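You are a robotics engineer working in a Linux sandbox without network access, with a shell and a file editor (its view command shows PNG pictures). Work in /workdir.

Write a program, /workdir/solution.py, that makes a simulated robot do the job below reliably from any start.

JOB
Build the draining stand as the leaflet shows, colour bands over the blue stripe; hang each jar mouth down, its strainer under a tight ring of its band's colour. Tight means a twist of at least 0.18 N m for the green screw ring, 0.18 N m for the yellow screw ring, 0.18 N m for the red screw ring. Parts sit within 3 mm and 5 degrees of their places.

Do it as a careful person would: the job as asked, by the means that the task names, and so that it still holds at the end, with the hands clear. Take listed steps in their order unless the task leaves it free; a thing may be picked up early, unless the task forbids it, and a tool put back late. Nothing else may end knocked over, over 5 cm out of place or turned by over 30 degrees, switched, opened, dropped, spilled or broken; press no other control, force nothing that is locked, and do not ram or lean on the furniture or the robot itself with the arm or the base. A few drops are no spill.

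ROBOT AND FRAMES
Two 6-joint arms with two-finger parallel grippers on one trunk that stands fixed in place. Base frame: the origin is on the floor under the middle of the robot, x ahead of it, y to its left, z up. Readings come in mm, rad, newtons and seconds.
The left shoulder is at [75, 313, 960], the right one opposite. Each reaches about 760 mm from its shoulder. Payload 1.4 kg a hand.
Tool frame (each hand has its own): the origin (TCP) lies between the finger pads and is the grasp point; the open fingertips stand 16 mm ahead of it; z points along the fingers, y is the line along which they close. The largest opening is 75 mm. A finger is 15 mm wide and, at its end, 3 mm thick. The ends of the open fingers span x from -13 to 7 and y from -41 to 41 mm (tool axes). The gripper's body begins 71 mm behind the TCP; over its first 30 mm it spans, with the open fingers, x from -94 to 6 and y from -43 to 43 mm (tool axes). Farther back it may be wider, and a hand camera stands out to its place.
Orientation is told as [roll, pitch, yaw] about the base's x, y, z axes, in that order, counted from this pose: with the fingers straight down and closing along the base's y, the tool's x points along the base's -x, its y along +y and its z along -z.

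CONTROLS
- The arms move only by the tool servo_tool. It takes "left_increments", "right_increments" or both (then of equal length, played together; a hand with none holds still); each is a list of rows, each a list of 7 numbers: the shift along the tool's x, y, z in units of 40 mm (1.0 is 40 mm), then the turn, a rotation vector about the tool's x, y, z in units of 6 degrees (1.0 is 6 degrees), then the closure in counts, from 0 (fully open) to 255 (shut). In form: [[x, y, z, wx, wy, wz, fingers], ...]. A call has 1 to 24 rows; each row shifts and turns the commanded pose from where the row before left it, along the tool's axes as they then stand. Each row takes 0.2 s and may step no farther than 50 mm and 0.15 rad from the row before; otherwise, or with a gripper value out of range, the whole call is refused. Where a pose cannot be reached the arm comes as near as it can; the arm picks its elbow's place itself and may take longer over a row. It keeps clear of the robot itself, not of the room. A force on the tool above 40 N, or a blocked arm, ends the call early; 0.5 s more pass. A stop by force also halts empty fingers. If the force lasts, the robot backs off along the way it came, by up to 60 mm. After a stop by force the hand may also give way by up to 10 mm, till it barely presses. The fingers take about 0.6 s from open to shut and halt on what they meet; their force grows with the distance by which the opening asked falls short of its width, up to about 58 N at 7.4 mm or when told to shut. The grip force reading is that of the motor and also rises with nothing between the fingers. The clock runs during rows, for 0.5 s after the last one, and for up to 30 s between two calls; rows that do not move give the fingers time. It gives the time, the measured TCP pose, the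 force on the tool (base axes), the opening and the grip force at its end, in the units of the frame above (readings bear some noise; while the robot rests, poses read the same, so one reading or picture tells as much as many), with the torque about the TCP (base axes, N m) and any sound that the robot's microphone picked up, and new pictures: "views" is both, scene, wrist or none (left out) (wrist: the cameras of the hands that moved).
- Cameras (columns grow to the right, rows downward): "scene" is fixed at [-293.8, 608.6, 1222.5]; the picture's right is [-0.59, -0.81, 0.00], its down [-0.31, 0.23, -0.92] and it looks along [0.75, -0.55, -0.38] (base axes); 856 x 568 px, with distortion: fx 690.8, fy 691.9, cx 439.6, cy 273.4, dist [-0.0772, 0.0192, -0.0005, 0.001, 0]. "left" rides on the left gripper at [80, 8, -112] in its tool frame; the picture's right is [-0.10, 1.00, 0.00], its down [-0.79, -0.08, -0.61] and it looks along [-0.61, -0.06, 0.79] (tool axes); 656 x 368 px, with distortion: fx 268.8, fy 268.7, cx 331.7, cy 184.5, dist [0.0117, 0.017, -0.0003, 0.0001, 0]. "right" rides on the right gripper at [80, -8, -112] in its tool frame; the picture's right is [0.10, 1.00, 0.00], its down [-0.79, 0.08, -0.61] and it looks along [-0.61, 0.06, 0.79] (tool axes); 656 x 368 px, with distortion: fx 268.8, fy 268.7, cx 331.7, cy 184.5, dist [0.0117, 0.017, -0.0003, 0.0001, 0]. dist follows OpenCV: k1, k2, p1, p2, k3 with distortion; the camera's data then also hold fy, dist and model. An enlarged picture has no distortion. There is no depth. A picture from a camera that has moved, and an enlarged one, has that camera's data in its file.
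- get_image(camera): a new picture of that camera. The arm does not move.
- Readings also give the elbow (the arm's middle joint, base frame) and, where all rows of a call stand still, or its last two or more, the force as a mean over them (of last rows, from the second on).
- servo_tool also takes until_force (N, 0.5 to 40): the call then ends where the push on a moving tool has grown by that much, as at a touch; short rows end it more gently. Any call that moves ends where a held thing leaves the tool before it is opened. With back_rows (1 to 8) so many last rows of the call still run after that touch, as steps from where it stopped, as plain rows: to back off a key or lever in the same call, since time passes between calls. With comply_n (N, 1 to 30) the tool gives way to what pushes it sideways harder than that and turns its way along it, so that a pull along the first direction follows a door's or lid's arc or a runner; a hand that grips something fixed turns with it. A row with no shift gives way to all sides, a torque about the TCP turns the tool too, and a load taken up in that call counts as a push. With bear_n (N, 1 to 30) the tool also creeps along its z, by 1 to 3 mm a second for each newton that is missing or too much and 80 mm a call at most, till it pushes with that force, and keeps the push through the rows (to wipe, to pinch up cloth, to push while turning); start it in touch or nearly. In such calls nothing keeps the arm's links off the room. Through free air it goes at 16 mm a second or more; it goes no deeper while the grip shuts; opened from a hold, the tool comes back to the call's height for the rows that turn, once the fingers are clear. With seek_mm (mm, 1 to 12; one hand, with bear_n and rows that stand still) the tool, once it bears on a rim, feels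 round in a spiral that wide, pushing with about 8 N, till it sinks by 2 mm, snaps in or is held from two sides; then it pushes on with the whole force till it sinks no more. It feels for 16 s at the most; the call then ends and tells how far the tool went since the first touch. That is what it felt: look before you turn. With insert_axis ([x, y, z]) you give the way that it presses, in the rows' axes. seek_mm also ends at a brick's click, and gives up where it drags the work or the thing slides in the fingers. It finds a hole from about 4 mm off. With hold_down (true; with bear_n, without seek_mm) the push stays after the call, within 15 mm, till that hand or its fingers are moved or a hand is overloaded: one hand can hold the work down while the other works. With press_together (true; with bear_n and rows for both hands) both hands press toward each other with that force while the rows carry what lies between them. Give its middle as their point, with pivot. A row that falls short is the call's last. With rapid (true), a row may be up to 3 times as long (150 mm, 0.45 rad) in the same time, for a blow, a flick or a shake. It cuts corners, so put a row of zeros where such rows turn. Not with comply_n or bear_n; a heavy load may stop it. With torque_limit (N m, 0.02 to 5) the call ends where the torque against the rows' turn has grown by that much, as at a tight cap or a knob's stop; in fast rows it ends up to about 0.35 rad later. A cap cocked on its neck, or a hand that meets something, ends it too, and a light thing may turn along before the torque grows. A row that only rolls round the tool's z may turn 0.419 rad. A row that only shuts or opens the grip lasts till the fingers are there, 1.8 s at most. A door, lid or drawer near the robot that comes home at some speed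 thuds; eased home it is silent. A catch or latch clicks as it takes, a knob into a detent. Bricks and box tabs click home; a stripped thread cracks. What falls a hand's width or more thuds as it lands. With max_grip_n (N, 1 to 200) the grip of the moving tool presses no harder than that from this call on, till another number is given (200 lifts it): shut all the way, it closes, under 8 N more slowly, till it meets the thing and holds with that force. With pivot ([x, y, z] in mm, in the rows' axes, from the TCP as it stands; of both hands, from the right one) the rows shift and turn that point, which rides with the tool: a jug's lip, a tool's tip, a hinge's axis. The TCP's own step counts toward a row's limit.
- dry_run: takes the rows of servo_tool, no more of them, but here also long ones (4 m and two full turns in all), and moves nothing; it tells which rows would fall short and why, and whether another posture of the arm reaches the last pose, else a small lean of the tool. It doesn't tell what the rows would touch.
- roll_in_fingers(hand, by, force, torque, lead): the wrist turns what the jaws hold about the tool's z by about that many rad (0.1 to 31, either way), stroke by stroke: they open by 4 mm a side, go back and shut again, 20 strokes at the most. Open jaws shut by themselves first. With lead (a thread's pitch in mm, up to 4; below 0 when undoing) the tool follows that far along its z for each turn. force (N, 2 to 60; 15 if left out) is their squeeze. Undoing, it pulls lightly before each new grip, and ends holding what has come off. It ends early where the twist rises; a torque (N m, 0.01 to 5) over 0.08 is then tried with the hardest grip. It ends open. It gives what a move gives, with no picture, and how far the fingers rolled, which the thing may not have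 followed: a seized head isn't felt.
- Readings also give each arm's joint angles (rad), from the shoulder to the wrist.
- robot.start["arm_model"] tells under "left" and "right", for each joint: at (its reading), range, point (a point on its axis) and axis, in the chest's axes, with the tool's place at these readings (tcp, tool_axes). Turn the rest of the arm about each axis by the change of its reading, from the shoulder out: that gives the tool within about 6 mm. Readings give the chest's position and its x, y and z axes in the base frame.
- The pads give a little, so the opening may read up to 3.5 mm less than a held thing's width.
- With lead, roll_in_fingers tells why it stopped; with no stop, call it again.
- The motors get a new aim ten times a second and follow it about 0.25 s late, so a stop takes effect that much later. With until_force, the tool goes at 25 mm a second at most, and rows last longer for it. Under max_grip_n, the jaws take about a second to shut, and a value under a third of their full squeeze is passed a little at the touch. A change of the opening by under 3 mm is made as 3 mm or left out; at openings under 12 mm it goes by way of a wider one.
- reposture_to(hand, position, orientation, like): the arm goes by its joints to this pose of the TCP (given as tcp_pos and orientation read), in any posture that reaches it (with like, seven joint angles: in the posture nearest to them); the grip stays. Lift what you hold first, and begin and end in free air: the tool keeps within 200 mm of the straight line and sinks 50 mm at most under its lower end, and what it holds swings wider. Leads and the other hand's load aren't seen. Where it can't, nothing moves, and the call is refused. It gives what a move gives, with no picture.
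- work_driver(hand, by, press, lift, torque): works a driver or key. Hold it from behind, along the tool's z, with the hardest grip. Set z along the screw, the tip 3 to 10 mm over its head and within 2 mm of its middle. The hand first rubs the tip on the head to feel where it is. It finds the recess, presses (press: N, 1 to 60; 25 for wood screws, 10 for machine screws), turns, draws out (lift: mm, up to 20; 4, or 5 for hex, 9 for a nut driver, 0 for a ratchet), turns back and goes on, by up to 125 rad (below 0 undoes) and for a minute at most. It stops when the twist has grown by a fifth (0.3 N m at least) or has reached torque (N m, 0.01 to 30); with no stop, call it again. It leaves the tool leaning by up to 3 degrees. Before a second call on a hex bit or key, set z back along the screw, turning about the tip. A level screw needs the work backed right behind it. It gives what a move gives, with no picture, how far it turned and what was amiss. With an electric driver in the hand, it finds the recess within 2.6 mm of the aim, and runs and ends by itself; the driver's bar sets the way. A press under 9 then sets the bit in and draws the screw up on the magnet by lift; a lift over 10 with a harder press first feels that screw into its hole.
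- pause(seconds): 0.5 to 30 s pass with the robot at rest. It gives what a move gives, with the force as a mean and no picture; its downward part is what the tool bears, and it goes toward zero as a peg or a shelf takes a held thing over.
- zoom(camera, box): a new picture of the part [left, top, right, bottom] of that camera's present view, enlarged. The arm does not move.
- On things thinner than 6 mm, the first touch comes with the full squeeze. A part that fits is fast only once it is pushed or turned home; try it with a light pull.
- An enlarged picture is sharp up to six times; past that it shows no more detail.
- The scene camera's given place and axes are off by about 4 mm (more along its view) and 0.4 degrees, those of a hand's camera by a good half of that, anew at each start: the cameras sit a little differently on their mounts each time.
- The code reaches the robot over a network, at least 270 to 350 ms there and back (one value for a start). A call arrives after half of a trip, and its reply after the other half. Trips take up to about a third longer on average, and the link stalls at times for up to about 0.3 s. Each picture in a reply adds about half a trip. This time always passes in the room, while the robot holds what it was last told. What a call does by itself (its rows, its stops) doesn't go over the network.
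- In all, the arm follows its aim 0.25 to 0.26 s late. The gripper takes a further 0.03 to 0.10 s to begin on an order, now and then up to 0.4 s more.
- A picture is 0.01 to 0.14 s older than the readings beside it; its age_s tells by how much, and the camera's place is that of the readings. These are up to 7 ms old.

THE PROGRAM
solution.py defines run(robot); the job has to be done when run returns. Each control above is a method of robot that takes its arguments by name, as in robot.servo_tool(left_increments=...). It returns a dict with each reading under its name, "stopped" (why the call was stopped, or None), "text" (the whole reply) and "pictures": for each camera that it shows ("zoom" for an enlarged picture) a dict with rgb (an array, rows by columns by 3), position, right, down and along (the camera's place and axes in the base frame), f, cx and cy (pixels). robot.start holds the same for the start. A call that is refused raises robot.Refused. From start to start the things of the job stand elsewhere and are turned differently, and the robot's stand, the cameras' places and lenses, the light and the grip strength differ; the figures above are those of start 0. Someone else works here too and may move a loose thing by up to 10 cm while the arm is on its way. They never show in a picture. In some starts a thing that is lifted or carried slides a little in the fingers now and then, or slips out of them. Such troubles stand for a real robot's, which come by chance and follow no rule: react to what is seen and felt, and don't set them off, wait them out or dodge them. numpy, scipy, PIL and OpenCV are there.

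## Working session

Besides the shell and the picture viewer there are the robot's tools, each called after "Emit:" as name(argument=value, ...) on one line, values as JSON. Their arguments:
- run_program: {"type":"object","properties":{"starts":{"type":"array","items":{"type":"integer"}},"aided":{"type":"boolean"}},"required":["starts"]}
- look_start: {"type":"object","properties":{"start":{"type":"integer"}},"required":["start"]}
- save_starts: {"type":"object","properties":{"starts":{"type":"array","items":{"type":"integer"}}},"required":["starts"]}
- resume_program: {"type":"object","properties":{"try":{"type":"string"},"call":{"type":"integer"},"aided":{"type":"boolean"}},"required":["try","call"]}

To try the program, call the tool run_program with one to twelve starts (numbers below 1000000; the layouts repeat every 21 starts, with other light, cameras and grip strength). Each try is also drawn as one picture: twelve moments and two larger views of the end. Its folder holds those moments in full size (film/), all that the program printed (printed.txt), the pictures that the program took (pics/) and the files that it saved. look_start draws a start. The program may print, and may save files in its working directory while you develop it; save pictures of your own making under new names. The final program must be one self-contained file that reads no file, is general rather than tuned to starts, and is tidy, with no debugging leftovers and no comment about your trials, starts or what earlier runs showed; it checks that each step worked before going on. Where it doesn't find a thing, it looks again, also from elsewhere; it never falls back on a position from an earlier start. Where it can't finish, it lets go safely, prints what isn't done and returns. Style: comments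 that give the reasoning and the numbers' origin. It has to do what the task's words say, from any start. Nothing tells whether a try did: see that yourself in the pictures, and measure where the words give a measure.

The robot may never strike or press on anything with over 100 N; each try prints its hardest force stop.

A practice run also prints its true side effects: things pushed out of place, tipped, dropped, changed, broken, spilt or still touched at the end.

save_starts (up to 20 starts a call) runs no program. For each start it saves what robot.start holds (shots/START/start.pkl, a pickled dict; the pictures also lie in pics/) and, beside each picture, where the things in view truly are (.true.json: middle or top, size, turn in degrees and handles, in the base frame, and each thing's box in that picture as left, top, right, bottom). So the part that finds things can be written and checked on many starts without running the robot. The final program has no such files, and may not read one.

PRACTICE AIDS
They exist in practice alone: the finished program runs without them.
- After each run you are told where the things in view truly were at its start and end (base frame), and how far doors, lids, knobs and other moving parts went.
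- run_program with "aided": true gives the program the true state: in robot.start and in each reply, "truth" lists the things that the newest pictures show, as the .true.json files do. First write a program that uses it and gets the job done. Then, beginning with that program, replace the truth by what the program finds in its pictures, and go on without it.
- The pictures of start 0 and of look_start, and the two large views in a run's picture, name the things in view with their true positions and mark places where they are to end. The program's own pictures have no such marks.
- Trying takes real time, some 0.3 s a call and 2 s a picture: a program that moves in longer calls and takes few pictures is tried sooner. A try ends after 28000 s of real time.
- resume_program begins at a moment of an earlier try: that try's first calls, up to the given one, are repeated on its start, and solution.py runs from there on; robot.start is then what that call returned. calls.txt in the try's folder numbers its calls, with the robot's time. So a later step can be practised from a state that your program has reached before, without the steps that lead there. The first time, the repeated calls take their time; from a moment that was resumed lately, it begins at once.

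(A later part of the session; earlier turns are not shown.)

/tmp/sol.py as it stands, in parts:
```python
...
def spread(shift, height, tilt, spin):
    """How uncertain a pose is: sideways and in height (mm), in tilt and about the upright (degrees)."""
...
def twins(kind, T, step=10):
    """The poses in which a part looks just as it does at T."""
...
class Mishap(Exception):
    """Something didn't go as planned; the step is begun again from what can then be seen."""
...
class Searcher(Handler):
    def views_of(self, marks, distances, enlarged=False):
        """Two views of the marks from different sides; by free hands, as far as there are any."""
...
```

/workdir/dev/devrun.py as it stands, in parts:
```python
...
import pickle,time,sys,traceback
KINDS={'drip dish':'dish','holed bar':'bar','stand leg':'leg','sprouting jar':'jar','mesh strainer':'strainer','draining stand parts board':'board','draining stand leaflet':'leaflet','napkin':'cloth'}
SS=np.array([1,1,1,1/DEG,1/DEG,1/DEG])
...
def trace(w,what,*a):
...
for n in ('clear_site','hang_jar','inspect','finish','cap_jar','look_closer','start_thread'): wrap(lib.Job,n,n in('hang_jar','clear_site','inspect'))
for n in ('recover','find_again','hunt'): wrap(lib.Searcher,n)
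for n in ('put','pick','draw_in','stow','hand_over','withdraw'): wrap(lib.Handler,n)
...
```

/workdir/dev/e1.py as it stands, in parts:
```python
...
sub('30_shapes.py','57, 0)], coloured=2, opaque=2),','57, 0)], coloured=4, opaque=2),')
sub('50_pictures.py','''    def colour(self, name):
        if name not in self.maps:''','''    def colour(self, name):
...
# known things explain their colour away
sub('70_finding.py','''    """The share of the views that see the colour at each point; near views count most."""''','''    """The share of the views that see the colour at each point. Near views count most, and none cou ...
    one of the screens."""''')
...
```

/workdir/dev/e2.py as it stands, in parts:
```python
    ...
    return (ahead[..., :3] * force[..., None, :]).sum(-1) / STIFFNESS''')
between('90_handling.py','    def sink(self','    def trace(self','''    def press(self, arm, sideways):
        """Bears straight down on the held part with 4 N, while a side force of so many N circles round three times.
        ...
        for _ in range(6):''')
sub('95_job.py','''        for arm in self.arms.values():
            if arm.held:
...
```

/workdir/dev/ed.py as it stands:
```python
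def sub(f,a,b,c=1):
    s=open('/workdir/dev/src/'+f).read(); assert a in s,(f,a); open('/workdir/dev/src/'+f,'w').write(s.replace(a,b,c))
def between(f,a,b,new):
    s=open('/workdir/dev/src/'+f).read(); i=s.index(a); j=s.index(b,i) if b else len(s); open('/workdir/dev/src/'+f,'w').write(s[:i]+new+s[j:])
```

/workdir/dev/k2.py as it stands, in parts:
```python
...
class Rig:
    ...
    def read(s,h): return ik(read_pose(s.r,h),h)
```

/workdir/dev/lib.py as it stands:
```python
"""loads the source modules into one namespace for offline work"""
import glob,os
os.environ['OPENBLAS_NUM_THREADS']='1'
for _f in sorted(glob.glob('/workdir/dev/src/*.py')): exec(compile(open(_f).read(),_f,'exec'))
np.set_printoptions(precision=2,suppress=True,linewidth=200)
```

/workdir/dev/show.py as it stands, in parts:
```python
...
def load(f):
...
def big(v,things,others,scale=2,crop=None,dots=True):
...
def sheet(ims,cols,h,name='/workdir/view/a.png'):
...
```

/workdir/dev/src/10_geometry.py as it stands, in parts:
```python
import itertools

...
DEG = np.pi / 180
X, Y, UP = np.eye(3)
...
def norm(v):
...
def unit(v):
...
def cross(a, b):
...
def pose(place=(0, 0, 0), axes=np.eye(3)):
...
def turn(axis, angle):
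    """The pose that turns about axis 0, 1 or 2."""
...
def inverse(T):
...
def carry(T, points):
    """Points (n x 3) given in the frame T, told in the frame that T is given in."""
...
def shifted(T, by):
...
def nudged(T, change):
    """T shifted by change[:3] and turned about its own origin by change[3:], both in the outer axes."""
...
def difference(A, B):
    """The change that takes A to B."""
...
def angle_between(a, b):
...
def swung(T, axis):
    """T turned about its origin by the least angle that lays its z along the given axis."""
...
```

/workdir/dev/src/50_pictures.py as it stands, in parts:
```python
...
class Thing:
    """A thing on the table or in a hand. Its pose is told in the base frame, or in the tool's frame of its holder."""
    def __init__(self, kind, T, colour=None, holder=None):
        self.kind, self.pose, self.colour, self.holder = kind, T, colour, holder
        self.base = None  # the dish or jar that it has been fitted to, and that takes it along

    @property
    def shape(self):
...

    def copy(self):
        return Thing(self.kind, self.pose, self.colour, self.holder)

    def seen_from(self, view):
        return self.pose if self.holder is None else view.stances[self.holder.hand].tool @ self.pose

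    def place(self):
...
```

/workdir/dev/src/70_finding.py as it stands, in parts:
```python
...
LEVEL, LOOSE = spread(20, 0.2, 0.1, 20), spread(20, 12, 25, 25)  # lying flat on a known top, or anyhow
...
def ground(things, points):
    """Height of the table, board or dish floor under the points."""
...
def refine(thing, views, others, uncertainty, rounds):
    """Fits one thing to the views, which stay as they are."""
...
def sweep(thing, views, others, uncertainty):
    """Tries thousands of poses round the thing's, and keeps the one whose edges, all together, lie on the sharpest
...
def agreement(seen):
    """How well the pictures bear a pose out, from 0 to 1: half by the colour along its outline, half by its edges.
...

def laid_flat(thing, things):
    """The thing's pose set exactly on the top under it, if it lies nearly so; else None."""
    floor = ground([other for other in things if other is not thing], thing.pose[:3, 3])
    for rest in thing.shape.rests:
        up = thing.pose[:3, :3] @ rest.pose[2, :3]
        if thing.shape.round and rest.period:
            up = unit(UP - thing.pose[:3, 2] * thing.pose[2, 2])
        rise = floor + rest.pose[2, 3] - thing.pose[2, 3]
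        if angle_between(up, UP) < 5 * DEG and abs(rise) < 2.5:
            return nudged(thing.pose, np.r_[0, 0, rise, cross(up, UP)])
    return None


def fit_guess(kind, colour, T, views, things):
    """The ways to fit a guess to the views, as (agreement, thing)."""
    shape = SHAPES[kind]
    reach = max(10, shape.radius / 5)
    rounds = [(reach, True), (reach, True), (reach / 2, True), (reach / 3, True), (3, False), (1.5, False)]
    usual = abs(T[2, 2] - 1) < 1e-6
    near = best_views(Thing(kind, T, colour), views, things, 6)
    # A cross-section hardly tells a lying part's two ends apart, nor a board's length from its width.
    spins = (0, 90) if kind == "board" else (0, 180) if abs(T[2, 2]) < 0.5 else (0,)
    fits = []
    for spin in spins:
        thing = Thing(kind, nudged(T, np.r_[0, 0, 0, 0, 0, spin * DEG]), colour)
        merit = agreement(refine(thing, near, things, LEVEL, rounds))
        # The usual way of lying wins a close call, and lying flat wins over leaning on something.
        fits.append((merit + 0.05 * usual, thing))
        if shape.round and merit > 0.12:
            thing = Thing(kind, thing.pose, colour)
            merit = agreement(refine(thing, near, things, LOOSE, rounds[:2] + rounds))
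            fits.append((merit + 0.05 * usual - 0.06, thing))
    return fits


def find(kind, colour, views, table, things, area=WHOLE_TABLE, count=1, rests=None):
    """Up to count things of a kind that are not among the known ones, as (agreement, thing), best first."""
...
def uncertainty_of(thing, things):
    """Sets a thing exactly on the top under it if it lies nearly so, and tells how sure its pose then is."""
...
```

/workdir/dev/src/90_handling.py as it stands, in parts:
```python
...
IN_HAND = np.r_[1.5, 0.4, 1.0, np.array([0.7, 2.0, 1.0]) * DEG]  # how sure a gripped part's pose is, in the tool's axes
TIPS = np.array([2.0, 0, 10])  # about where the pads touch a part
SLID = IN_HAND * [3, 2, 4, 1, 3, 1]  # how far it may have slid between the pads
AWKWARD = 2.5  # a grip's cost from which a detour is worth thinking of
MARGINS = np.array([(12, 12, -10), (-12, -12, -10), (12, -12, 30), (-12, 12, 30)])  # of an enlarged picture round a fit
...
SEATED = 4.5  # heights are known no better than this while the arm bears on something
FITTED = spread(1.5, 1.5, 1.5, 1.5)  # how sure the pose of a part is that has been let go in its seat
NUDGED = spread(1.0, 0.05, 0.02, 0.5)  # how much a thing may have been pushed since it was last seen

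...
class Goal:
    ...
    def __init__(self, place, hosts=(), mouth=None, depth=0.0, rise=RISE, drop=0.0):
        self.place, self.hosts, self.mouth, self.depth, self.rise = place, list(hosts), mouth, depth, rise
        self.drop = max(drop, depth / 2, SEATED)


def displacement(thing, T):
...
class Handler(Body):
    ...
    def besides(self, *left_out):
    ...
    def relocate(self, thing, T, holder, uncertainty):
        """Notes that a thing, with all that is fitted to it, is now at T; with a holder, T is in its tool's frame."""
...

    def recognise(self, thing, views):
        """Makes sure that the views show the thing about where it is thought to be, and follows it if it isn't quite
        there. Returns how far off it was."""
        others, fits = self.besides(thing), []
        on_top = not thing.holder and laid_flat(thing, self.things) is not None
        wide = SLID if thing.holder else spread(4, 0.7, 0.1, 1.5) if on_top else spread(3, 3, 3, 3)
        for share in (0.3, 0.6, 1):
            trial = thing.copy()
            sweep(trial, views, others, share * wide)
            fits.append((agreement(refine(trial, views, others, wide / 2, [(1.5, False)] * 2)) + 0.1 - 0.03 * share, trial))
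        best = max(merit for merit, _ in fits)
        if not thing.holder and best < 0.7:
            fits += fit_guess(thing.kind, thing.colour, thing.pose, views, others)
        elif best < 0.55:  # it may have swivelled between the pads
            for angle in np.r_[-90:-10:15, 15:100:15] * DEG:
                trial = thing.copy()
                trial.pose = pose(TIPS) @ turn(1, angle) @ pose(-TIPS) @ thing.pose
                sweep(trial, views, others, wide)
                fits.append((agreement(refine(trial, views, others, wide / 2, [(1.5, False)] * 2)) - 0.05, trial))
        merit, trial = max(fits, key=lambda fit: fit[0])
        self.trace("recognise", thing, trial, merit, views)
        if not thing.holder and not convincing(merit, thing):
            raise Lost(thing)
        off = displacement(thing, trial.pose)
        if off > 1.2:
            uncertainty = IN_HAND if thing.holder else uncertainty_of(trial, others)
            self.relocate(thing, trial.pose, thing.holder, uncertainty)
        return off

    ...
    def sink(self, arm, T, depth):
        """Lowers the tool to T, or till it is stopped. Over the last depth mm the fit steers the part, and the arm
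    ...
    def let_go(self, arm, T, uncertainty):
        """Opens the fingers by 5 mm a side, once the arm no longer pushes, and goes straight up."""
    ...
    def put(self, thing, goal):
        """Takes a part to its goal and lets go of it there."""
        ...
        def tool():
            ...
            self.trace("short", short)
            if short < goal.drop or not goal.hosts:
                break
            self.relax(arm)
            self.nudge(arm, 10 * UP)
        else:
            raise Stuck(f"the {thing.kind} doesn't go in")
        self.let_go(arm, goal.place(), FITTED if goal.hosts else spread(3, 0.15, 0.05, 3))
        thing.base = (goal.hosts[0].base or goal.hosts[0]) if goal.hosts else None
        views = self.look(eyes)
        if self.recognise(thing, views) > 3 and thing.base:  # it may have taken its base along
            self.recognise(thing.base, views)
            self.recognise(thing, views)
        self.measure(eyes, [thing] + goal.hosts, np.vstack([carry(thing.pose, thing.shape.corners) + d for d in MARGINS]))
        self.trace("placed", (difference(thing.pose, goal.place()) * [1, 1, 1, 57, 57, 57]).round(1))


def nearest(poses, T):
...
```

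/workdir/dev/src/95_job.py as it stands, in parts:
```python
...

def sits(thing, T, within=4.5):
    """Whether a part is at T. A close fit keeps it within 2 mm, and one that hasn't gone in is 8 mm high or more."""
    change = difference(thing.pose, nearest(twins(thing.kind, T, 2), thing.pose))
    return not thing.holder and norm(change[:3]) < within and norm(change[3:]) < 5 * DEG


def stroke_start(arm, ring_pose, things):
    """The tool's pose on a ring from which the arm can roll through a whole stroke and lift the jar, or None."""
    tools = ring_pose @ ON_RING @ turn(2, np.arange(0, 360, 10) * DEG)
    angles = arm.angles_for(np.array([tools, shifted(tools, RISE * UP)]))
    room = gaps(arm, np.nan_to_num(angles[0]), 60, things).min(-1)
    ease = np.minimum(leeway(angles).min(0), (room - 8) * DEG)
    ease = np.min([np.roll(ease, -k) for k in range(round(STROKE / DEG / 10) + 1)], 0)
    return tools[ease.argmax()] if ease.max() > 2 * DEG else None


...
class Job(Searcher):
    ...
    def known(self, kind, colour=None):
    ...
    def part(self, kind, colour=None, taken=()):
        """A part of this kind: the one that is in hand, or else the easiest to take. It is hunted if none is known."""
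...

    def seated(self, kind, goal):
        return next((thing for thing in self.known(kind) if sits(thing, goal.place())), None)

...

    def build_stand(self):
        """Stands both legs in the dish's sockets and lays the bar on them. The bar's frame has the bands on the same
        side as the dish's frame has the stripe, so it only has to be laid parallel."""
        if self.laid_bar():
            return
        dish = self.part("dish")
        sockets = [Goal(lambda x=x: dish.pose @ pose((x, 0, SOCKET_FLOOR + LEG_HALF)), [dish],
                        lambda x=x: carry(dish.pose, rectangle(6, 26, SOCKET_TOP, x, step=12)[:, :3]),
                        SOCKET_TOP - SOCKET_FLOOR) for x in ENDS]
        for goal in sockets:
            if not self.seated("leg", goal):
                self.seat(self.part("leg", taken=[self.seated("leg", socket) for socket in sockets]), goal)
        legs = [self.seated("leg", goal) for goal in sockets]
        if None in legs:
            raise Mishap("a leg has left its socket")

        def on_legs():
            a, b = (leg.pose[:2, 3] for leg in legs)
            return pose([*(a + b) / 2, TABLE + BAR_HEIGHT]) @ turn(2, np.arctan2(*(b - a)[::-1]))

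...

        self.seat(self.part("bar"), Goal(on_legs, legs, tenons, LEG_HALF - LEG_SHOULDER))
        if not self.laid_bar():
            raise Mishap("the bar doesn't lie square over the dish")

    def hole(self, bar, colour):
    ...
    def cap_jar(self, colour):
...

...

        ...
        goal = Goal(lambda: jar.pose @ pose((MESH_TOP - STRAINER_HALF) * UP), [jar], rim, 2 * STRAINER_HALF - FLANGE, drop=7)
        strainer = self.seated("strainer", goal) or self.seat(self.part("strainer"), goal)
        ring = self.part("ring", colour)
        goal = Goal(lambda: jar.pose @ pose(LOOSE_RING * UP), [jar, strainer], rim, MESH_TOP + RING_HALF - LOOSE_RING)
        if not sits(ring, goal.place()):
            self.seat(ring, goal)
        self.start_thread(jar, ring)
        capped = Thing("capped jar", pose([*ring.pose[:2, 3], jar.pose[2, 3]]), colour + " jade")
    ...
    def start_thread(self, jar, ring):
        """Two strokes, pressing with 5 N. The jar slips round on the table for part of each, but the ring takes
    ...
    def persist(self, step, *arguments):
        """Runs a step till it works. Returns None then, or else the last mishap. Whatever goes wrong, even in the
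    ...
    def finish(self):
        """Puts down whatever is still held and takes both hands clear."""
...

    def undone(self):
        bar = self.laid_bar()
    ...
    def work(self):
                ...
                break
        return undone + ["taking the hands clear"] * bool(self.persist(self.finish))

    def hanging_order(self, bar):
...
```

```bash
cd /workdir/dev; python - <<'E'
from ed import *
sub('50_pictures.py','''        self.base = None  # the dish or jar that it has been fitted to, and that takes it along
''','''        self.base = None  # the dish or jar that it has been fitted to, and that takes it along
        self.seat = None  # its pose in that base's frame, once it has been seen to sit there
''')
between('70_finding.py','def laid_flat(','def fit_guess(','''def laid_flat(thing, things):
    """The thing's pose set exactly on the top under it or in its seat, if it lies nearly so; else None."""
    floor = ground([other for other in things if other is not thing], thing.pose[:3, 3])
    ways = [(shifted(rest.pose, floor * UP), thing.shape.round and rest.period) for rest in thing.shape.rests]
    if thing.base and thing.seat is not None:
        ways = [(thing.base.pose @ thing.seat, False)]
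    for T, can_roll in ways:
        up = unit(UP - thing.pose[:3, 2] * thing.pose[2, 2]) if can_roll else thing.pose[:3, :3] @ T[2, :3]
        rise = T[2, 3] - thing.pose[2, 3]
        if angle_between(up, UP) < 5 * DEG and abs(rise) < 2.5:
            return nudged(thing.pose, np.r_[0, 0, rise, cross(up, UP)])
    return None


''')
sub('90_handling.py','''        thing.base = (goal.hosts[0].base or goal.hosts[0]) if goal.hosts else None
''','''        thing.base, thing.seat = goal.base, None
''')
sub('90_handling.py','''        self.drop = max(drop, depth / 2, SEATED)
''','''        self.drop = max(drop, depth / 2, SEATED)
        self.base = (self.hosts[0].base or self.hosts[0]) if self.hosts else None
''')
between('90_handling.py','    def recognise(','        self.trace("recognise"','''    def recognise(self, thing, views):
        """Makes sure that the views show the thing about where it is thought to be, and follows it if it isn't quite
        there. Returns how far off it was."""
        others = self.besides(thing)

        def fit(T, wide, share, bonus):
            trial = Thing(thing.kind, T, thing.colour, thing.holder)
            sweep(trial, views, others, share * wide)
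            return agreement(refine(trial, views, others, wide / 2, [(1.5, False)] * 2)) + bonus, trial

        level = not thing.holder and laid_flat(thing, self.things) is not None
        wide = SLID if thing.holder else SHOVED if level else ASKEW
        fits = [fit(thing.pose, wide, share, 0.1 - 0.03 * share) for share in (0.3, 0.6, 1)]
        best = max(merit for merit, _ in fits)
        if not thing.holder and best < 0.7:
            fits += fit_guess(thing.kind, thing.colour, thing.pose, views, others)
            if thing.base and level:  # it may have been lifted in its seat
                fits.append(fit(thing.pose, ASKEW, 1, -0.05))
        elif best < 0.55:  # it may have swivelled between the pads
            fits += [fit(pose(TIPS) @ turn(1, angle) @ pose(-TIPS) @ thing.pose, wide, 1, -0.05)
                     for angle in np.r_[-90:-10:15, 15:100:15] * DEG]
        merit, trial = max(fits, key=lambda fit: fit[0])
''')
sub('90_handling.py','''            uncertainty = IN_HAND if thing.holder else uncertainty_of(trial, others)
''','''            trial.base, trial.seat = thing.base, thing.seat
            uncertainty = IN_HAND if thing.holder else uncertainty_of(trial, others)
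''')
sub('90_handling.py','''AWKWARD = 2.5''','''SHOVED, ASKEW = spread(4, 0.7, 0.1, 1.5), spread(3, 3, 3, 3)  # how far off a thing that lies level may be, and any other
AWKWARD = 2.5''')
between('50_pictures.py','    def copy(self):','    def seen_from','''    def copy(self):
        return Thing(self.kind, self.pose, self.colour, self.holder)

''')
between('95_job.py','def sits(','def stroke_start(','''def sits(thing, T):
    """Whether a part is at T. A close fit keeps it within 2 mm, and one that hasn't gone in is 8 mm high or more.
    Only a ring that has been screwed on can truly be too low."""
    change = difference(nearest(twins(thing.kind, T, 2), thing.pose), thing.pose)
    off = norm([change[0], change[1], max(change[2], -change[2] / 3)])
    return not thing.holder and off < SEATED and norm(change[3:]) < 5 * DEG


''')
between('95_job.py','    def seated(','    def build_stand(','''    def part_at(self, kind, goal):
        """The part of this kind that is at the goal or nearly so, or None."""
        return next((thing for thing in self.known(kind) if goal.beside(thing)), None)

    def confirm(self, thing, goal):
        """Whether a part sits at its goal. One that seems a little off may only have been seen badly, so it is
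        looked at from two sides before it is touched."""
        if goal.beside(thing) and not sits(thing, goal.place()):
            views = self.views_of(carry(thing.pose, thing.shape.corners), (170, 330))
            for host in goal.hosts:
                with contextlib.suppress(Lost):  # the part may well hide it
                    self.recognise(host, views)
            self.recognise(thing, views)
        return sits(thing, goal.place())

    def seat(self, thing, goal):
        """Brings a part to its goal, unless it is there. From then on its height and its upright axis are known,
        but for a ring's, which depend on how its thread meets the jar's."""
        if not self.confirm(thing, goal):
            self.put(thing, goal)
            if not self.confirm(thing, goal):
                raise Mishap(f"the {thing.kind} doesn't sit in its place")
        thing.base, T = goal.base, goal.place()
        if thing.kind != "ring":
            thing.seat = inverse(thing.base.pose) @ T
            self.relocate(thing, swung(pose([*thing.pose[:2, 3], T[2, 3]], thing.pose[:3, :3]), T[:3, 2]), None, SETTLED)
        return thing

    def laid_bar(self):
        """The bar if it lies on the stand, else None."""
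        return next((bar for bar in self.known("bar")
                     if bar.base and bar.seat is not None and laid_flat(bar, self.things) is not None), None)

''')
between('95_job.py','        for goal in sockets:','        def on_legs(','''        legs = []
        for goal in sockets:
            taken = [self.part_at("leg", socket) for socket in sockets]
            legs.append(self.seat(self.part_at("leg", goal) or self.part("leg", taken=taken), goal))
        if not all(self.confirm(leg, goal) for leg, goal in zip(legs, sockets)):
            raise Mishap("a leg has left its socket")

''')
sub('95_job.py','''        if not self.laid_bar():
            raise Mishap("the bar doesn't lie square over the dish")
''','')
sub('95_job.py','''        strainer = self.seated("strainer", goal) or self.seat(self.part("strainer"), goal)
''','''        strainer = self.seat(self.part_at("strainer", goal) or self.part("strainer"), goal)
''')
sub('95_job.py','''        if not sits(ring, goal.place()):
            self.seat(ring, goal)
        self.start_thread(jar, ring)''','''        self.start_thread(jar, self.seat(ring, goal))''')
sub('90_handling.py','''        self.base = (self.hosts[0].base or self.hosts[0]) if self.hosts else None
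''','''        self.base = (self.hosts[0].base or self.hosts[0]) if self.hosts else None

    def beside(self, thing):
        return not thing.holder and norm((thing.pose - self.place())[:3, 3]) < 22
''')
sub('90_handling.py','''FITTED = spread(1.5, 1.5, 1.5, 1.5)  # how sure the pose of a part is that has been let go in its seat
''','''FITTED = spread(1.5, 1.5, 1.5, 1.5)  # how sure the pose of a part is that has been let go in its seat,
SETTLED = spread(1.5, 0.2, 0.15, 1.5)  # and that has then been seen to sit there
''')
sub('10_geometry.py','import itertools','import contextlib\nimport itertools')
sub('95_job.py','''    def undone(self):''','''    def abandon(self):
        """The last resort for things that can't be put away: they go straight down onto whatever lies below."""
        for arm in self.arms.values():
            if arm.held:
                lowest = carry(arm.held.place(), arm.held.shape.corners)[:, 2].min()
                self.sink(arm, shifted(arm.tool(), (TABLE - lowest) * UP), 0)
                self.let_go(arm, arm.held.place(), LOOSE)
        self.finish()

    def undone(self):''')
sub('95_job.py','''        return undone + ["taking the hands clear"] * bool(self.persist(self.finish))
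''','''        if self.persist(self.finish) and self.persist(self.abandon):
            undone.append("taking the hands clear")
        return undone
''')
E
python - <<'E'
s=open('/workdir/dev/devrun.py').read()
s=s.replace("KINDS={'drip dish'","lib.Thing.seat=None; lib.Arm.shyness=0.0\nKINDS={'drip dish'",1)
s=s.replace("for n in ('recover','find_again','hunt')","for n in ('recover','find_again','hunt','views_of')")
open('/workdir/dev/devrun.py','w').write(s)
E
ls ../runs/026_start0/s0*.pkl ../runs/026_start3/s0*.pkl ../runs/02[26]_start*/s0*jar.pkl | sort -u | cut -c9- | tr '\n' ' '; grep -h "seek jar" ../runs/026_start3/say.txt; python - <<'E'
from show import *
ims=[]
for f in ('026_start0/s0027jar',):
    views,things,est,table=load('/workdir/runs/'+f+'.pkl')
    fits=find('jar','jade',views[-2:],table,est.things,np.array([[625,-75],[675,-25]])); print([(m,t.pose[:3,2:].round(2).T) for m,t in fits])
    for v in views[-2:]: ims.append(big(v,[fits[0][1]],est.things,1,60))
views,things,est,table=load('/workdir/runs/026_start0/r0035jar.pkl')
for v in views: ims.append(big(v,things,est.things,3,60))
views,things,est,table=load('/workdir/runs/026_start3/r0723jar.pkl')
for v in views: ims.append(big(v,things,est.things,3,60))
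sheet(ims,3,300)
E
```

```text
022_start0/s0026jar.pkl 022_start12/s0026jar.pkl 022_start12/s0032jar.pkl 022_start12/s0044jar.pkl 022_start12/s0050jar.pkl 022_start12/s0062jar.pkl 022_start12/s0068jar.pkl 022_start13/s0026jar.pkl 022_start14/s0026jar.pkl 022_start2/s0026jar.pkl 022_start3/s0026jar.pkl 022_start3/s0033jar.pkl 022_start3/s0039jar.pkl 022_start3/s0089jar.pkl 022_start3/s0095jar.pkl 022_start3/s0108jar.pkl 022_start3/s0115jar.pkl 022_start3/s0811jar.pkl 022_start3/s0818jar.pkl 022_start3/s0830jar.pkl 022_start6/s0835jar.pkl 022_start6/s0841jar.pkl 022_start6/s0853jar.pkl 022_start9/s0026jar.pkl 022_start9/s0032jar.pkl 026_start0/s0027jar.pkl 026_start0/s0078jar.pkl 026_start12/s0026jar.pkl 026_start12/s0897jar.pkl 026_start14/s0026jar.pkl 026_start3/s0026jar.pkl 026_start3/s0033jar.pkl 026_start3/s0039str.pkl [26 100s] seek jar 0.43 [ 678. -144.  780.] [(0.27, array([ 681., -152.,  769.]))]
[33 116s] seek jar 0.20 [ 718. -156.  763.] [(0.3, array([ 688., -145.,  763.]))]
[(np.float64(0.38169867108409394), array([[ -0.09,   1.  ,  -0.  ],
       [648.3 , -48.48, 763.  ]]))]
```

```bash
cd /workdir/dev; ls; wc -l src/*; cat mock.py | head -120; df -h /workdir | tail -1
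```

```text
__pycache__
a.py
boxpnp.py
build.py
cal1.py
cal1_0.pkl
cal1_14.pkl
cal1_8.pkl
cal1_9.pkl
cal2.py
cal2_0.pkl
cal2_14.pkl
cal2_8.pkl
cal2_9.pkl
cal3.py
cal4.py
cal5.py
devrun.py
dims.py
dims2.py
e1.py
e2.py
ed.py
eng.py
est
grip_view.py
guard.pkl
guard2.pkl
guardx.pkl
h1.txt
h2.txt
head.txt
k2.py
kin.py
lagplot.py
lagv.py
lg.py
lib.py
meas.py
mock.py
mont.py
o1.txt
o2.txt
off.py
rig.py
rl.py
scan.py
sheet.py
show.py
src
src_bak1
src_bak2
src_bak3
stepplot.py
survey.pkl
survey_design.py
t1.py
t2.py
t3.py
t4.py
t5.py
t_a.py
t_board.py
t_c.py
t_c2.py
t_col.py
t_dry.py
t_dry2.py
t_dry3.py
t_dry4.py
t_dry5.py
t_dry6.py
t_false.py
t_find.py
t_first.py
t_fix.py
t_hand.py
t_held.py
t_hint.py
t_m.py
t_nf.py
t_zoom.py
trace.txt
truecal.pkl
v.py
   104 src/10_geometry.py
    61 src/20_kinematics.py
   238 src/30_shapes.py
   109 src/40_arm.py
   263 src/50_pictures.py
   113 src/60_estimate.py
   277 src/70_finding.py
   269 src/80_planning.py
   148 src/85_motion.py
   430 src/90_handling.py
   122 src/92_searching.py
   372 src/95_job.py
  2506 total
"""plans the whole job with perfect arms and eyes"""
from off import *
import lib,traceback
class Rb:
    class Refused(Exception): pass
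    start={}
    def pause(s,**k): return {}
class Mock(Job):
    def __init__(s,n):
        s.robot=Rb(); s.random=np.random.default_rng(0); s.tight=set(); s.screwer=None; s.log=[]; s.n=n; s.rows=0; s.low=99
        s.estimate,s.table,tr=pickle.load(open(f'est/{n}.pkl','rb')); s.arms=s.estimate.arms; s.holes=dict(zip(BANDS,HOLES))
        for t in s.things[:]:
            t.base=None
            if t.kind=='strainer' and versus(t,tr)[0]>100:
                s.estimate.remove(t)
                m=max((x for x in tr if x['kind']=='strainer'),key=lambda x:min(norm(q.pose[:3,3]-x['centre']) for q in s.estimate.all('strainer')))
                s.estimate.add(Thing('strainer',pose(m['centre']),'steel'),LEVEL)
            if t.kind in('leg','bar'): s.estimate.add(Thing('holder' if t.kind=='leg' else 'trestles',t.pose),LEVEL)
            if t.kind=='dish' and t.pose[0,1]<0: t.pose=t.pose@turn(2,np.pi)
            if t.kind=='bar' and t.pose[0,0]<0: t.pose=t.pose@turn(2,np.pi)
        for a in s.arms.values(): a.aim=a.angles.copy(); a.wobble=np.zeros(6); a.shyness=0.0
    def note(s,r): pass
    def take_stock(s): return []
    def look_closer(s,v): pass
    def play(s,aims,**o):
        for a,p in aims.items():
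            p=np.array(p)
            if np.isnan(p).any(): raise Mishap('nan')
            if leeway(p).min()<-4*DEG: s.log.append('LIMIT%.0f'%(leeway(p).min()/DEG))
            a.aim=p[-1].copy(); a.angles=a.aim.copy()
        s.rows+=len(p)
    def fingers(s,a,w):
        a.closure=float(np.clip(round(255*(1-w/75)),0,255)); a.width=w if w else getattr(s,'nextw',46)
    def close_on(s,a,t,w): s.nextw=w; Job.close_on(s,a,t,w); s.nextw=46
    def look(s,arms,around=None): return [0]
    def recognise(s,t,v): return 0
    def measure(s,*a): pass
    def sink(s,a,T,g): s.glide(a,T); return 0
    def twist(s): s.k=getattr(s,'k',0)+1; return np.array([.5,.5])*(s.k%60>50)
    def put(s,t,g):
        Job.put(s,t,g)
        if not g.hosts: s.log.append('@%.0f,%.0f/%.0f'%(*t.pose[:2,3],-s.table.distance(t.pose[:3,3])))
    def hunt(s,*a): return None
    def draw_in(s,t): s.log.append('DRAW'); Job.draw_in(s,t)
    def watch(s,a,m,t):
        r=Job.watch(s,a,m,t)
        if len(r)<2: s.log.append('BLIND')
        return r
    def trace(s,what,*a):
        if what=='pick': s.log.append('%s:%s%.0f/%.1f'%(a[0][0].upper(),a[1][:3],a[4],a[3]))
        if what=='handover': s.log.append('H%.1f'%a[1])
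        if what=='ways': s.log.append('(%.1f %.1f)'%a)
        if what=='placed' and s.things: pass
        if what=='tight': s.log.append('|')
def pr(*a): W.log.append('<<%s>>'%a[0])
lib.print=pr
if __name__=='__main__':
  for n in map(int,sys.argv[1:]):
    t0=time.time(); W=Mock(n)
    try: u=W.work()
    except Exception: u=traceback.format_exc()
    o=[]
    for x in W.log:
        if x[0] not in '<(' or x not in o[-4:]: o.append(x)
    print(n,'%.0fs'%(time.time()-t0),W.rows,' '.join(o)[:900],u,flush=True)
/dev/vda        252G   16G   67G  19% /
```

```bash
cd /workdir/dev; cat src/70_finding.py
```

```text
# ----------------------------------------------------------------------------------------------------------------
# Finding things. All views vote on where a colour lies over the table; the thing's cross-section is slid over
# these votes, and the best guesses are then fitted to the pictures' edges.
# ----------------------------------------------------------------------------------------------------------------

WHOLE_TABLE = ((170, -700), (930, 760))  # what lies beyond, neither arm can reach
LOOKS = {"board": "blue", "leaflet": "white", "cloth": "white", "dish": "white", "bar": "wood", "leg": "wood",
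         "jar": "jade", "strainer": "steel"}
LEVEL, LOOSE = spread(20, 0.2, 0.1, 20), spread(20, 12, 25, 25)  # lying flat on a known top, or anyhow
VIEW_DOUBT = spread(0.7, 0.7, 0.3, 0.3)  # what a single view may be off by


def ground(things, points):
    """Height of the table, board or dish floor under the points."""
    height = np.full(np.shape(points)[:-1], TABLE)
    for thing in things:
        if thing.kind in ("board", "dish"):
            inside = (np.abs((points[..., :2] - thing.pose[:2, 3]) @ thing.pose[:2, :2]) < thing.shape.corners.max(0)[:2])
            height = np.where(inside.all(-1), TABLE + (BOARD if thing.kind == "board" else DISH_FLOOR), height)
    return height


def votes(views, colour, points, screens=()):
    """The share of the views that see the colour at each point, other than on the screens. Near views count most."""
    yes, seen = 0, 0.05
    for view in views:
        pixels = view.project(points)
        weight = view.within(pixels) * np.minimum(1, 400 / norm(points - view.camera[:3, 3])) ** 2
        yes, seen = yes + weight * view.sample(pixels, colour, screens), seen + weight * view.sample(pixels, "lit")
    return (yes / seen).astype(np.float32)


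def table_top(views):
    """The table's outline: the least rectangle round all that shows its colour."""
    xs, ys = np.arange(100, 1150, 8.0), np.arange(-900, 1000, 8.0)
    points = np.stack(np.broadcast_arrays(xs[:, None], ys, TABLE), -1)
    bare = np.maximum(votes(views, "table", points), votes(views, "blue", points + BOARD * UP)) > 0.6
    _, labels, stats, _ = cv2.connectedComponentsWithStats(cv2.morphologyEx(bare.astype(np.uint8), cv2.MORPH_OPEN,
                                                                            np.ones((4, 4))))
    bare &= (labels > 0) & (stats[labels, cv2.CC_STAT_AREA] > 300)
    corners = cv2.boxPoints(cv2.minAreaRect(points[bare][:, :2].astype(np.float32)))
    return Convex([(x, y, z) for x, y in corners for z in (-1e4, 1e4)])


def lookalikes(colour, things):
    """Those of the things on the table that could be mistaken for one of this colour."""
    colours = set(colour.replace("steel", "steel white").split())
    return [thing for thing in things if thing.colour and not thing.holder and colours & set(thing.colour.split())]


def guesses(kind, colour, views, table, things, area, count, rests=None):
    """Up to count poses for each way of lying, as (score, pose), best first."""
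    shape = SHAPES[kind]
    cell = np.clip(shape.radius / 12, 3, 10)
    border = shape.radius + 4 * cell
    xs, ys = (np.arange(a - border, b + border, cell) for a, b in zip(*area))
    flat = np.stack(np.broadcast_arrays(xs[:, None], ys, 0.0), -1)
    floor = ground([] if kind in ("board", "dish", "leaflet") else things, flat)
    on_table = table.distance(flat) < (-30 if colour == "steel" else 0)  # the grey floor beyond the edge is much like steel
    steps = cell * np.arange(-int(border / cell), int(border / cell) + 1)
    screens = lookalikes(colour, things)
    found = []
    for rest in rests or shape.rests:
        level = flat + (floor + rest.level)[..., None] * UP
        share = votes(views, colour, level, screens) * on_table
        patch = np.stack(np.broadcast_arrays(steps[:, None], steps, rest.level), -1)
        spins = np.arange(0, rest.period + 1e-6, max(4 * DEG, 1.5 * cell / shape.radius))
        scores = []
        for spin in spins:
            section = local(turn(2, spin) @ rest.pose, patch)
            inside = np.any([body.distance(section) < 0.2 for body in shape.coloured], 0).astype(np.float32)
            rim = cv2.dilate(inside, cv2.getStructuringElement(cv2.MORPH_ELLIPSE, (7, 7))) - inside
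            scores.append(cv2.filter2D(share, -1, inside / inside.sum() - 0.7 * rim / rim.sum()))
        score, best_spin = np.max(scores, 0), spins[np.argmax(scores, 0)]
        score[((flat[..., :2] < area[0]) | (flat[..., :2] > area[1])).any(-1) | ~on_table] = 0
        for other in things:
            if other.holder is None:
                score[other.distance(level) < 2] = 0
        for _ in range(count):
            at = np.unravel_index(score.argmax(), score.shape)
            if score[at] > 0.1:
                found.append((score[at], pose(flat[at] + floor[at] * UP) @ turn(2, best_spin[at]) @ rest.pose))
            score[norm(flat - flat[at]) < 0.9 * shape.radius] = 0
    return sorted(found, key=lambda guess: -guess[0])


def refine(thing, views, others, uncertainty, rounds):
    """Fits one thing to the views, which stay as they are."""
    start, seen = thing.pose, []
    for seen in searches(views, [thing], others, rounds):
        for share in (1 / 2, 1 / 3):
            H = np.diag(uncertainty ** -2.0)
            pull = -H @ difference(start, thing.pose)
            for sighting in seen:
                (H6, pull6), axes = sighting.equations(share, VIEW_DOUBT), sighting.axes()
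                H, pull = H + axes.T @ H6 @ axes, pull + axes.T @ pull6
            thing.pose = nudged(thing.pose, np.linalg.solve(H, pull))
    return seen


def sweep(thing, views, others, uncertainty):
    """Tries thousands of poses round the thing's, and keeps the one whose edges, all together, lie on the sharpest
    steps. Edge by edge, a fit would slip onto a neighbouring one, as on the dish's narrow rim."""
    seen = [sighting.steps(uncertainty) for sighting in sightings(views, [thing], others)]
    if seen:
        sharpness, rows = (np.vstack(part) for part in zip(*seen))
        last, best, random = sharpness.shape[1] - 1, np.zeros(6), np.random.default_rng(0)
        for share in (1, 0.6, 0.35, 0.2, 0.1):
            changes = best + share * uncertainty * random.normal(size=(1000, 6))
            places = np.clip((changes @ rows.T + last / 2).round().astype(int), 0, last)
            score = cv2.GaussianBlur(sharpness, (9, 1), 1.5 * share)[np.arange(len(rows)), places].mean(1)
            best = changes[(score - 0.004 * norm(changes / uncertainty) ** 2).argmax()]
        thing.pose = nudged(thing.pose, best)


class Fix:
    """Where one view by itself puts a thing. It takes a sighting's place in the joint estimate."""

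    def __init__(self, sighting, others, uncertainty):
        self.view, self.thing, self.axes = sighting.view, sighting.thing, sighting.axes
        trial, others = self.thing.copy(), [other for other in others if other is not self.thing]
        sweep(trial, [self.view], others, uncertainty)
        self.seen = refine(trial, [self.view], others, uncertainty, [(1, False), (0.6, False)])
        self.sureness = sum((seen.equations(1 / 3, MODEL_DOUBT)[0] for seen in self.seen), np.zeros((6, 6)))
        self.pose = inverse(self.view.camera) @ trial.seen_from(self.view)

    def equations(self, *_):
        """A fix that is more than five times its own error from what all else says counts less and less."""
        miss = difference(self.thing.seen_from(self.view), self.view.camera @ self.pose)
        H = self.sureness / (1 + miss @ self.sureness @ miss / 25)
        return H, H @ miss


def agreement(seen):
    """How well the pictures bear a pose out, from 0 to 1: half by the colour along its outline, half by its edges.
    Steel that is in a hand mirrors the black fingers, so there only the edges count."""
    contrast = np.concatenate([np.zeros(3)] + [s.contrast() for s in seen])
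    hits = np.concatenate([np.zeros(3)] + [s.misses() < s.reach / 2.5 for s in seen])
    if seen and seen[0].thing.holder and seen[0].thing.colour == "steel":
        return hits.mean()
    return (contrast.mean() + hits.mean()) / 2


def best_views(thing, views, others, count):
    """The views that show the most of the thing from the nearest."""
    seen = sightings(views, [thing], others)
    worth = [len(s.edges) * np.median(norm(s.locate()[3])) for s in seen]
    return [seen[i].view for i in np.argsort(worth)[::-1][:count]]


def laid_flat(thing, things):
    """The thing's pose set exactly on the top under it or in its seat, if it lies nearly so; else None."""
    floor = ground([other for other in things if other is not thing], thing.pose[:3, 3])
    ways = [(shifted(rest.pose, floor * UP), thing.shape.round and rest.period) for rest in thing.shape.rests]
    if thing.base and thing.seat is not None:
        ways = [(thing.base.pose @ thing.seat, False)]
    for T, can_roll in ways:
        up = unit(UP - thing.pose[:3, 2] * thing.pose[2, 2]) if can_roll else thing.pose[:3, :3] @ T[2, :3]
        rise = T[2, 3] - thing.pose[2, 3]
        if angle_between(up, UP) < 5 * DEG and abs(rise) < 2.5:
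            return nudged(thing.pose, np.r_[0, 0, rise, cross(up, UP)])
    return None


def fit_guess(kind, colour, T, views, things):
    """The ways to fit a guess to the views, as (agreement, thing)."""
    shape = SHAPES[kind]
    reach = max(10, shape.radius / 5)
    rounds = [(reach, True), (reach, True), (reach / 2, True), (reach / 3, True), (3, False), (1.5, False)]
    usual = abs(T[2, 2] - 1) < 1e-6
    near = best_views(Thing(kind, T, colour), views, things, 6)
    # A cross-section hardly tells a lying part's two ends apart, nor a board's length from its width.
    spins = (0, 90) if kind == "board" else (0, 180) if abs(T[2, 2]) < 0.5 else (0,)
    fits = []
    for spin in spins:
        thing = Thing(kind, nudged(T, np.r_[0, 0, 0, 0, 0, spin * DEG]), colour)
        merit = agreement(refine(thing, near, things, LEVEL, rounds))
        # The usual way of lying wins a close call, and lying flat wins over leaning on something.
        fits.append((merit + 0.05 * usual, thing))
        if shape.round and merit > 0.12:
            thing = Thing(kind, thing.pose, colour)
            merit = agreement(refine(thing, near, things, LOOSE, rounds[:2] + rounds))
            fits.append((merit + 0.05 * usual - 0.06, thing))
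    return fits


def find(kind, colour, views, table, things, area=WHOLE_TABLE, count=1, rests=None):
    """Up to count things of a kind that are not among the known ones, as (agreement, thing), best first."""
    options = guesses(kind, colour, views, table, things, area, count + 1, rests)
    if kind == "cloth":  # it has no edges to fit
        return [(1.0, Thing(kind, T, colour)) for _, T in options[:1]]
    fits = [fit for score, T in options if score > 0.4 * options[:count][-1][0]
            for fit in fit_guess(kind, colour, T, views, things)]
    found, taken = [], lookalikes(colour, things)
    for merit, thing in sorted(fits, key=lambda fit: -fit[0]):
        if all(other.distance(thing.pose[:3, 3]) > 0 and norm(other.pose[:3, 3] - thing.pose[:3, 3]) > 28 for other in taken):
            found.append((merit, thing))
            taken.append(thing)
    return found[:count]


def uncertainty_of(thing, things):
    """Sets a thing exactly on the top under it if it lies nearly so, and tells how sure its pose then is."""
    flat = laid_flat(thing, things)
    if flat is None:
        return spread(5, 3, 6, 6)
    thing.pose = flat
    return spread(5, 0.15, 0.05, 5)


PARTS = [("board", None, 2), ("dish", None, 1), ("bar", None, 1), *[("ring", colour, 1) for colour in BANDS],
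         ("leg", None, 2), ("leaflet", None, 1), ("cloth", None, 1), ("jar", None, 3), ("strainer", None, 3)]
SURE = 0.5  # the agreement from which a small part needs no closer look


def convincing(merit, thing):
    """Chance fits stay under about 0.25 and true ones pass 0.45. But a jar is so faint that it may get only 0.32, and
    so may a board, whose edges hide behind what lies on it; nothing else is like a board, though."""
    return merit > {"jar": 0.29, "board": 0.2}.get(thing.kind, 0.38)


def first_estimate(arms, views):
    """Calibrates both arms and finds all the parts, from views that are still some degrees off."""
    table, rough = table_top(views), Estimate(arms)
    for kind, colour, _ in PARTS:
        if kind in ("dish", "bar", "board", "ring"):
            colour = colour or LOOKS[kind]
            options = guesses(kind, colour, views, table, [], WHOLE_TABLE, 1, SHAPES[kind].rests[:1])
            if options:
                rough.add(Thing(kind, options[0][1], colour), spread(25, 6 if kind in ("bar", "ring") else 0.1, 0.1, 10))
    rough.adjust(views, searches(views, rough.things, rough.things, [(r, True) for r in (60, 45, 34, 25, 18, 13, 10, 7, 5, 4)]))
    for _ in range(2):
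        table, estimate = table_top(views), Estimate(arms)
        add_missing(estimate, views, table, PARTS[:7])
        rounds = [(10, True), (7, True), (5, True), (4, False), (2.5, False), (1.5, False)]
        estimate.adjust(views, searches(views, estimate.things, estimate.things, rounds))
    add_missing(estimate, views, table, PARTS)
    estimate.adjust(views, searches(views, estimate.things, estimate.things, [(3, False), (2, False), (1.5, False)]))
    return estimate, table


def add_missing(estimate, views, table, parts):
    for kind, colour, count in parts:
        colour = colour or LOOKS[kind]
        missing = count - sum(thing.colour == colour for thing in estimate.all(kind))
        rests = SHAPES[kind].rests[:None if SHAPES[kind].round else 1]  # legs and bar come in their holders
        for merit, thing in find(kind, colour, views, table, estimate.things, WHOLE_TABLE, missing, rests) if missing else ():
            thing.merit = merit
            if merit > SURE if thing.shape.round else convincing(merit, thing):
                estimate.add(thing, uncertainty_of(thing, estimate.things))


def face_stripe(dish, views):
    """Turns the dish's frame so that its stripe, a dark patch 60 mm long on one outer wall, lies toward -y."""
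    evidence = 0
    for side, view in itertools.product((-1, 1), views):
        wall = carry(dish.pose, np.array([(x, side * 54.0, 7) for x in (-20, 0, 20, -60, -45, 45, 60)]))
        pixels, toward = view.project(wall), unit(view.camera[:3, 3] - wall[1])
        if side * dish.pose[:3, 1] @ toward > 0.3 and view.within(pixels).all() and not view.hands_hide(wall).any():
            brightness = tints(view.sample(pixels[None]))[0, :, 0]
            evidence -= side * np.clip(np.median(brightness[3:]) - np.median(brightness[:3]) - 0.3, -0.2, 0.6)
    if evidence < 0:
        dish.pose = dish.pose @ turn(2, np.pi)


def read_bands(bar, views):
    """Turns the bar's frame so that its bands lie toward -y, and tells the place of each colour's hole along it."""
    patch = np.c_[tuple(grid((-7, 0, 7), (-35.5, -33), (BAR_HALF,)))]
    points = np.stack([patch + x * X for x in HOLES])
    readings = []
    for T in (bar.pose, bar.pose @ turn(2, np.pi)):
        shares = {colour: votes(views, colour, carry(T, points)).mean(-1) for colour in BANDS}
        for order in itertools.permutations(BANDS):
            readings.append((sum(shares[colour][i] for i, colour in enumerate(order)), T, order))
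    _, bar.pose, order = max(readings, key=lambda reading: reading[0])
    return dict(zip(order, HOLES))
```

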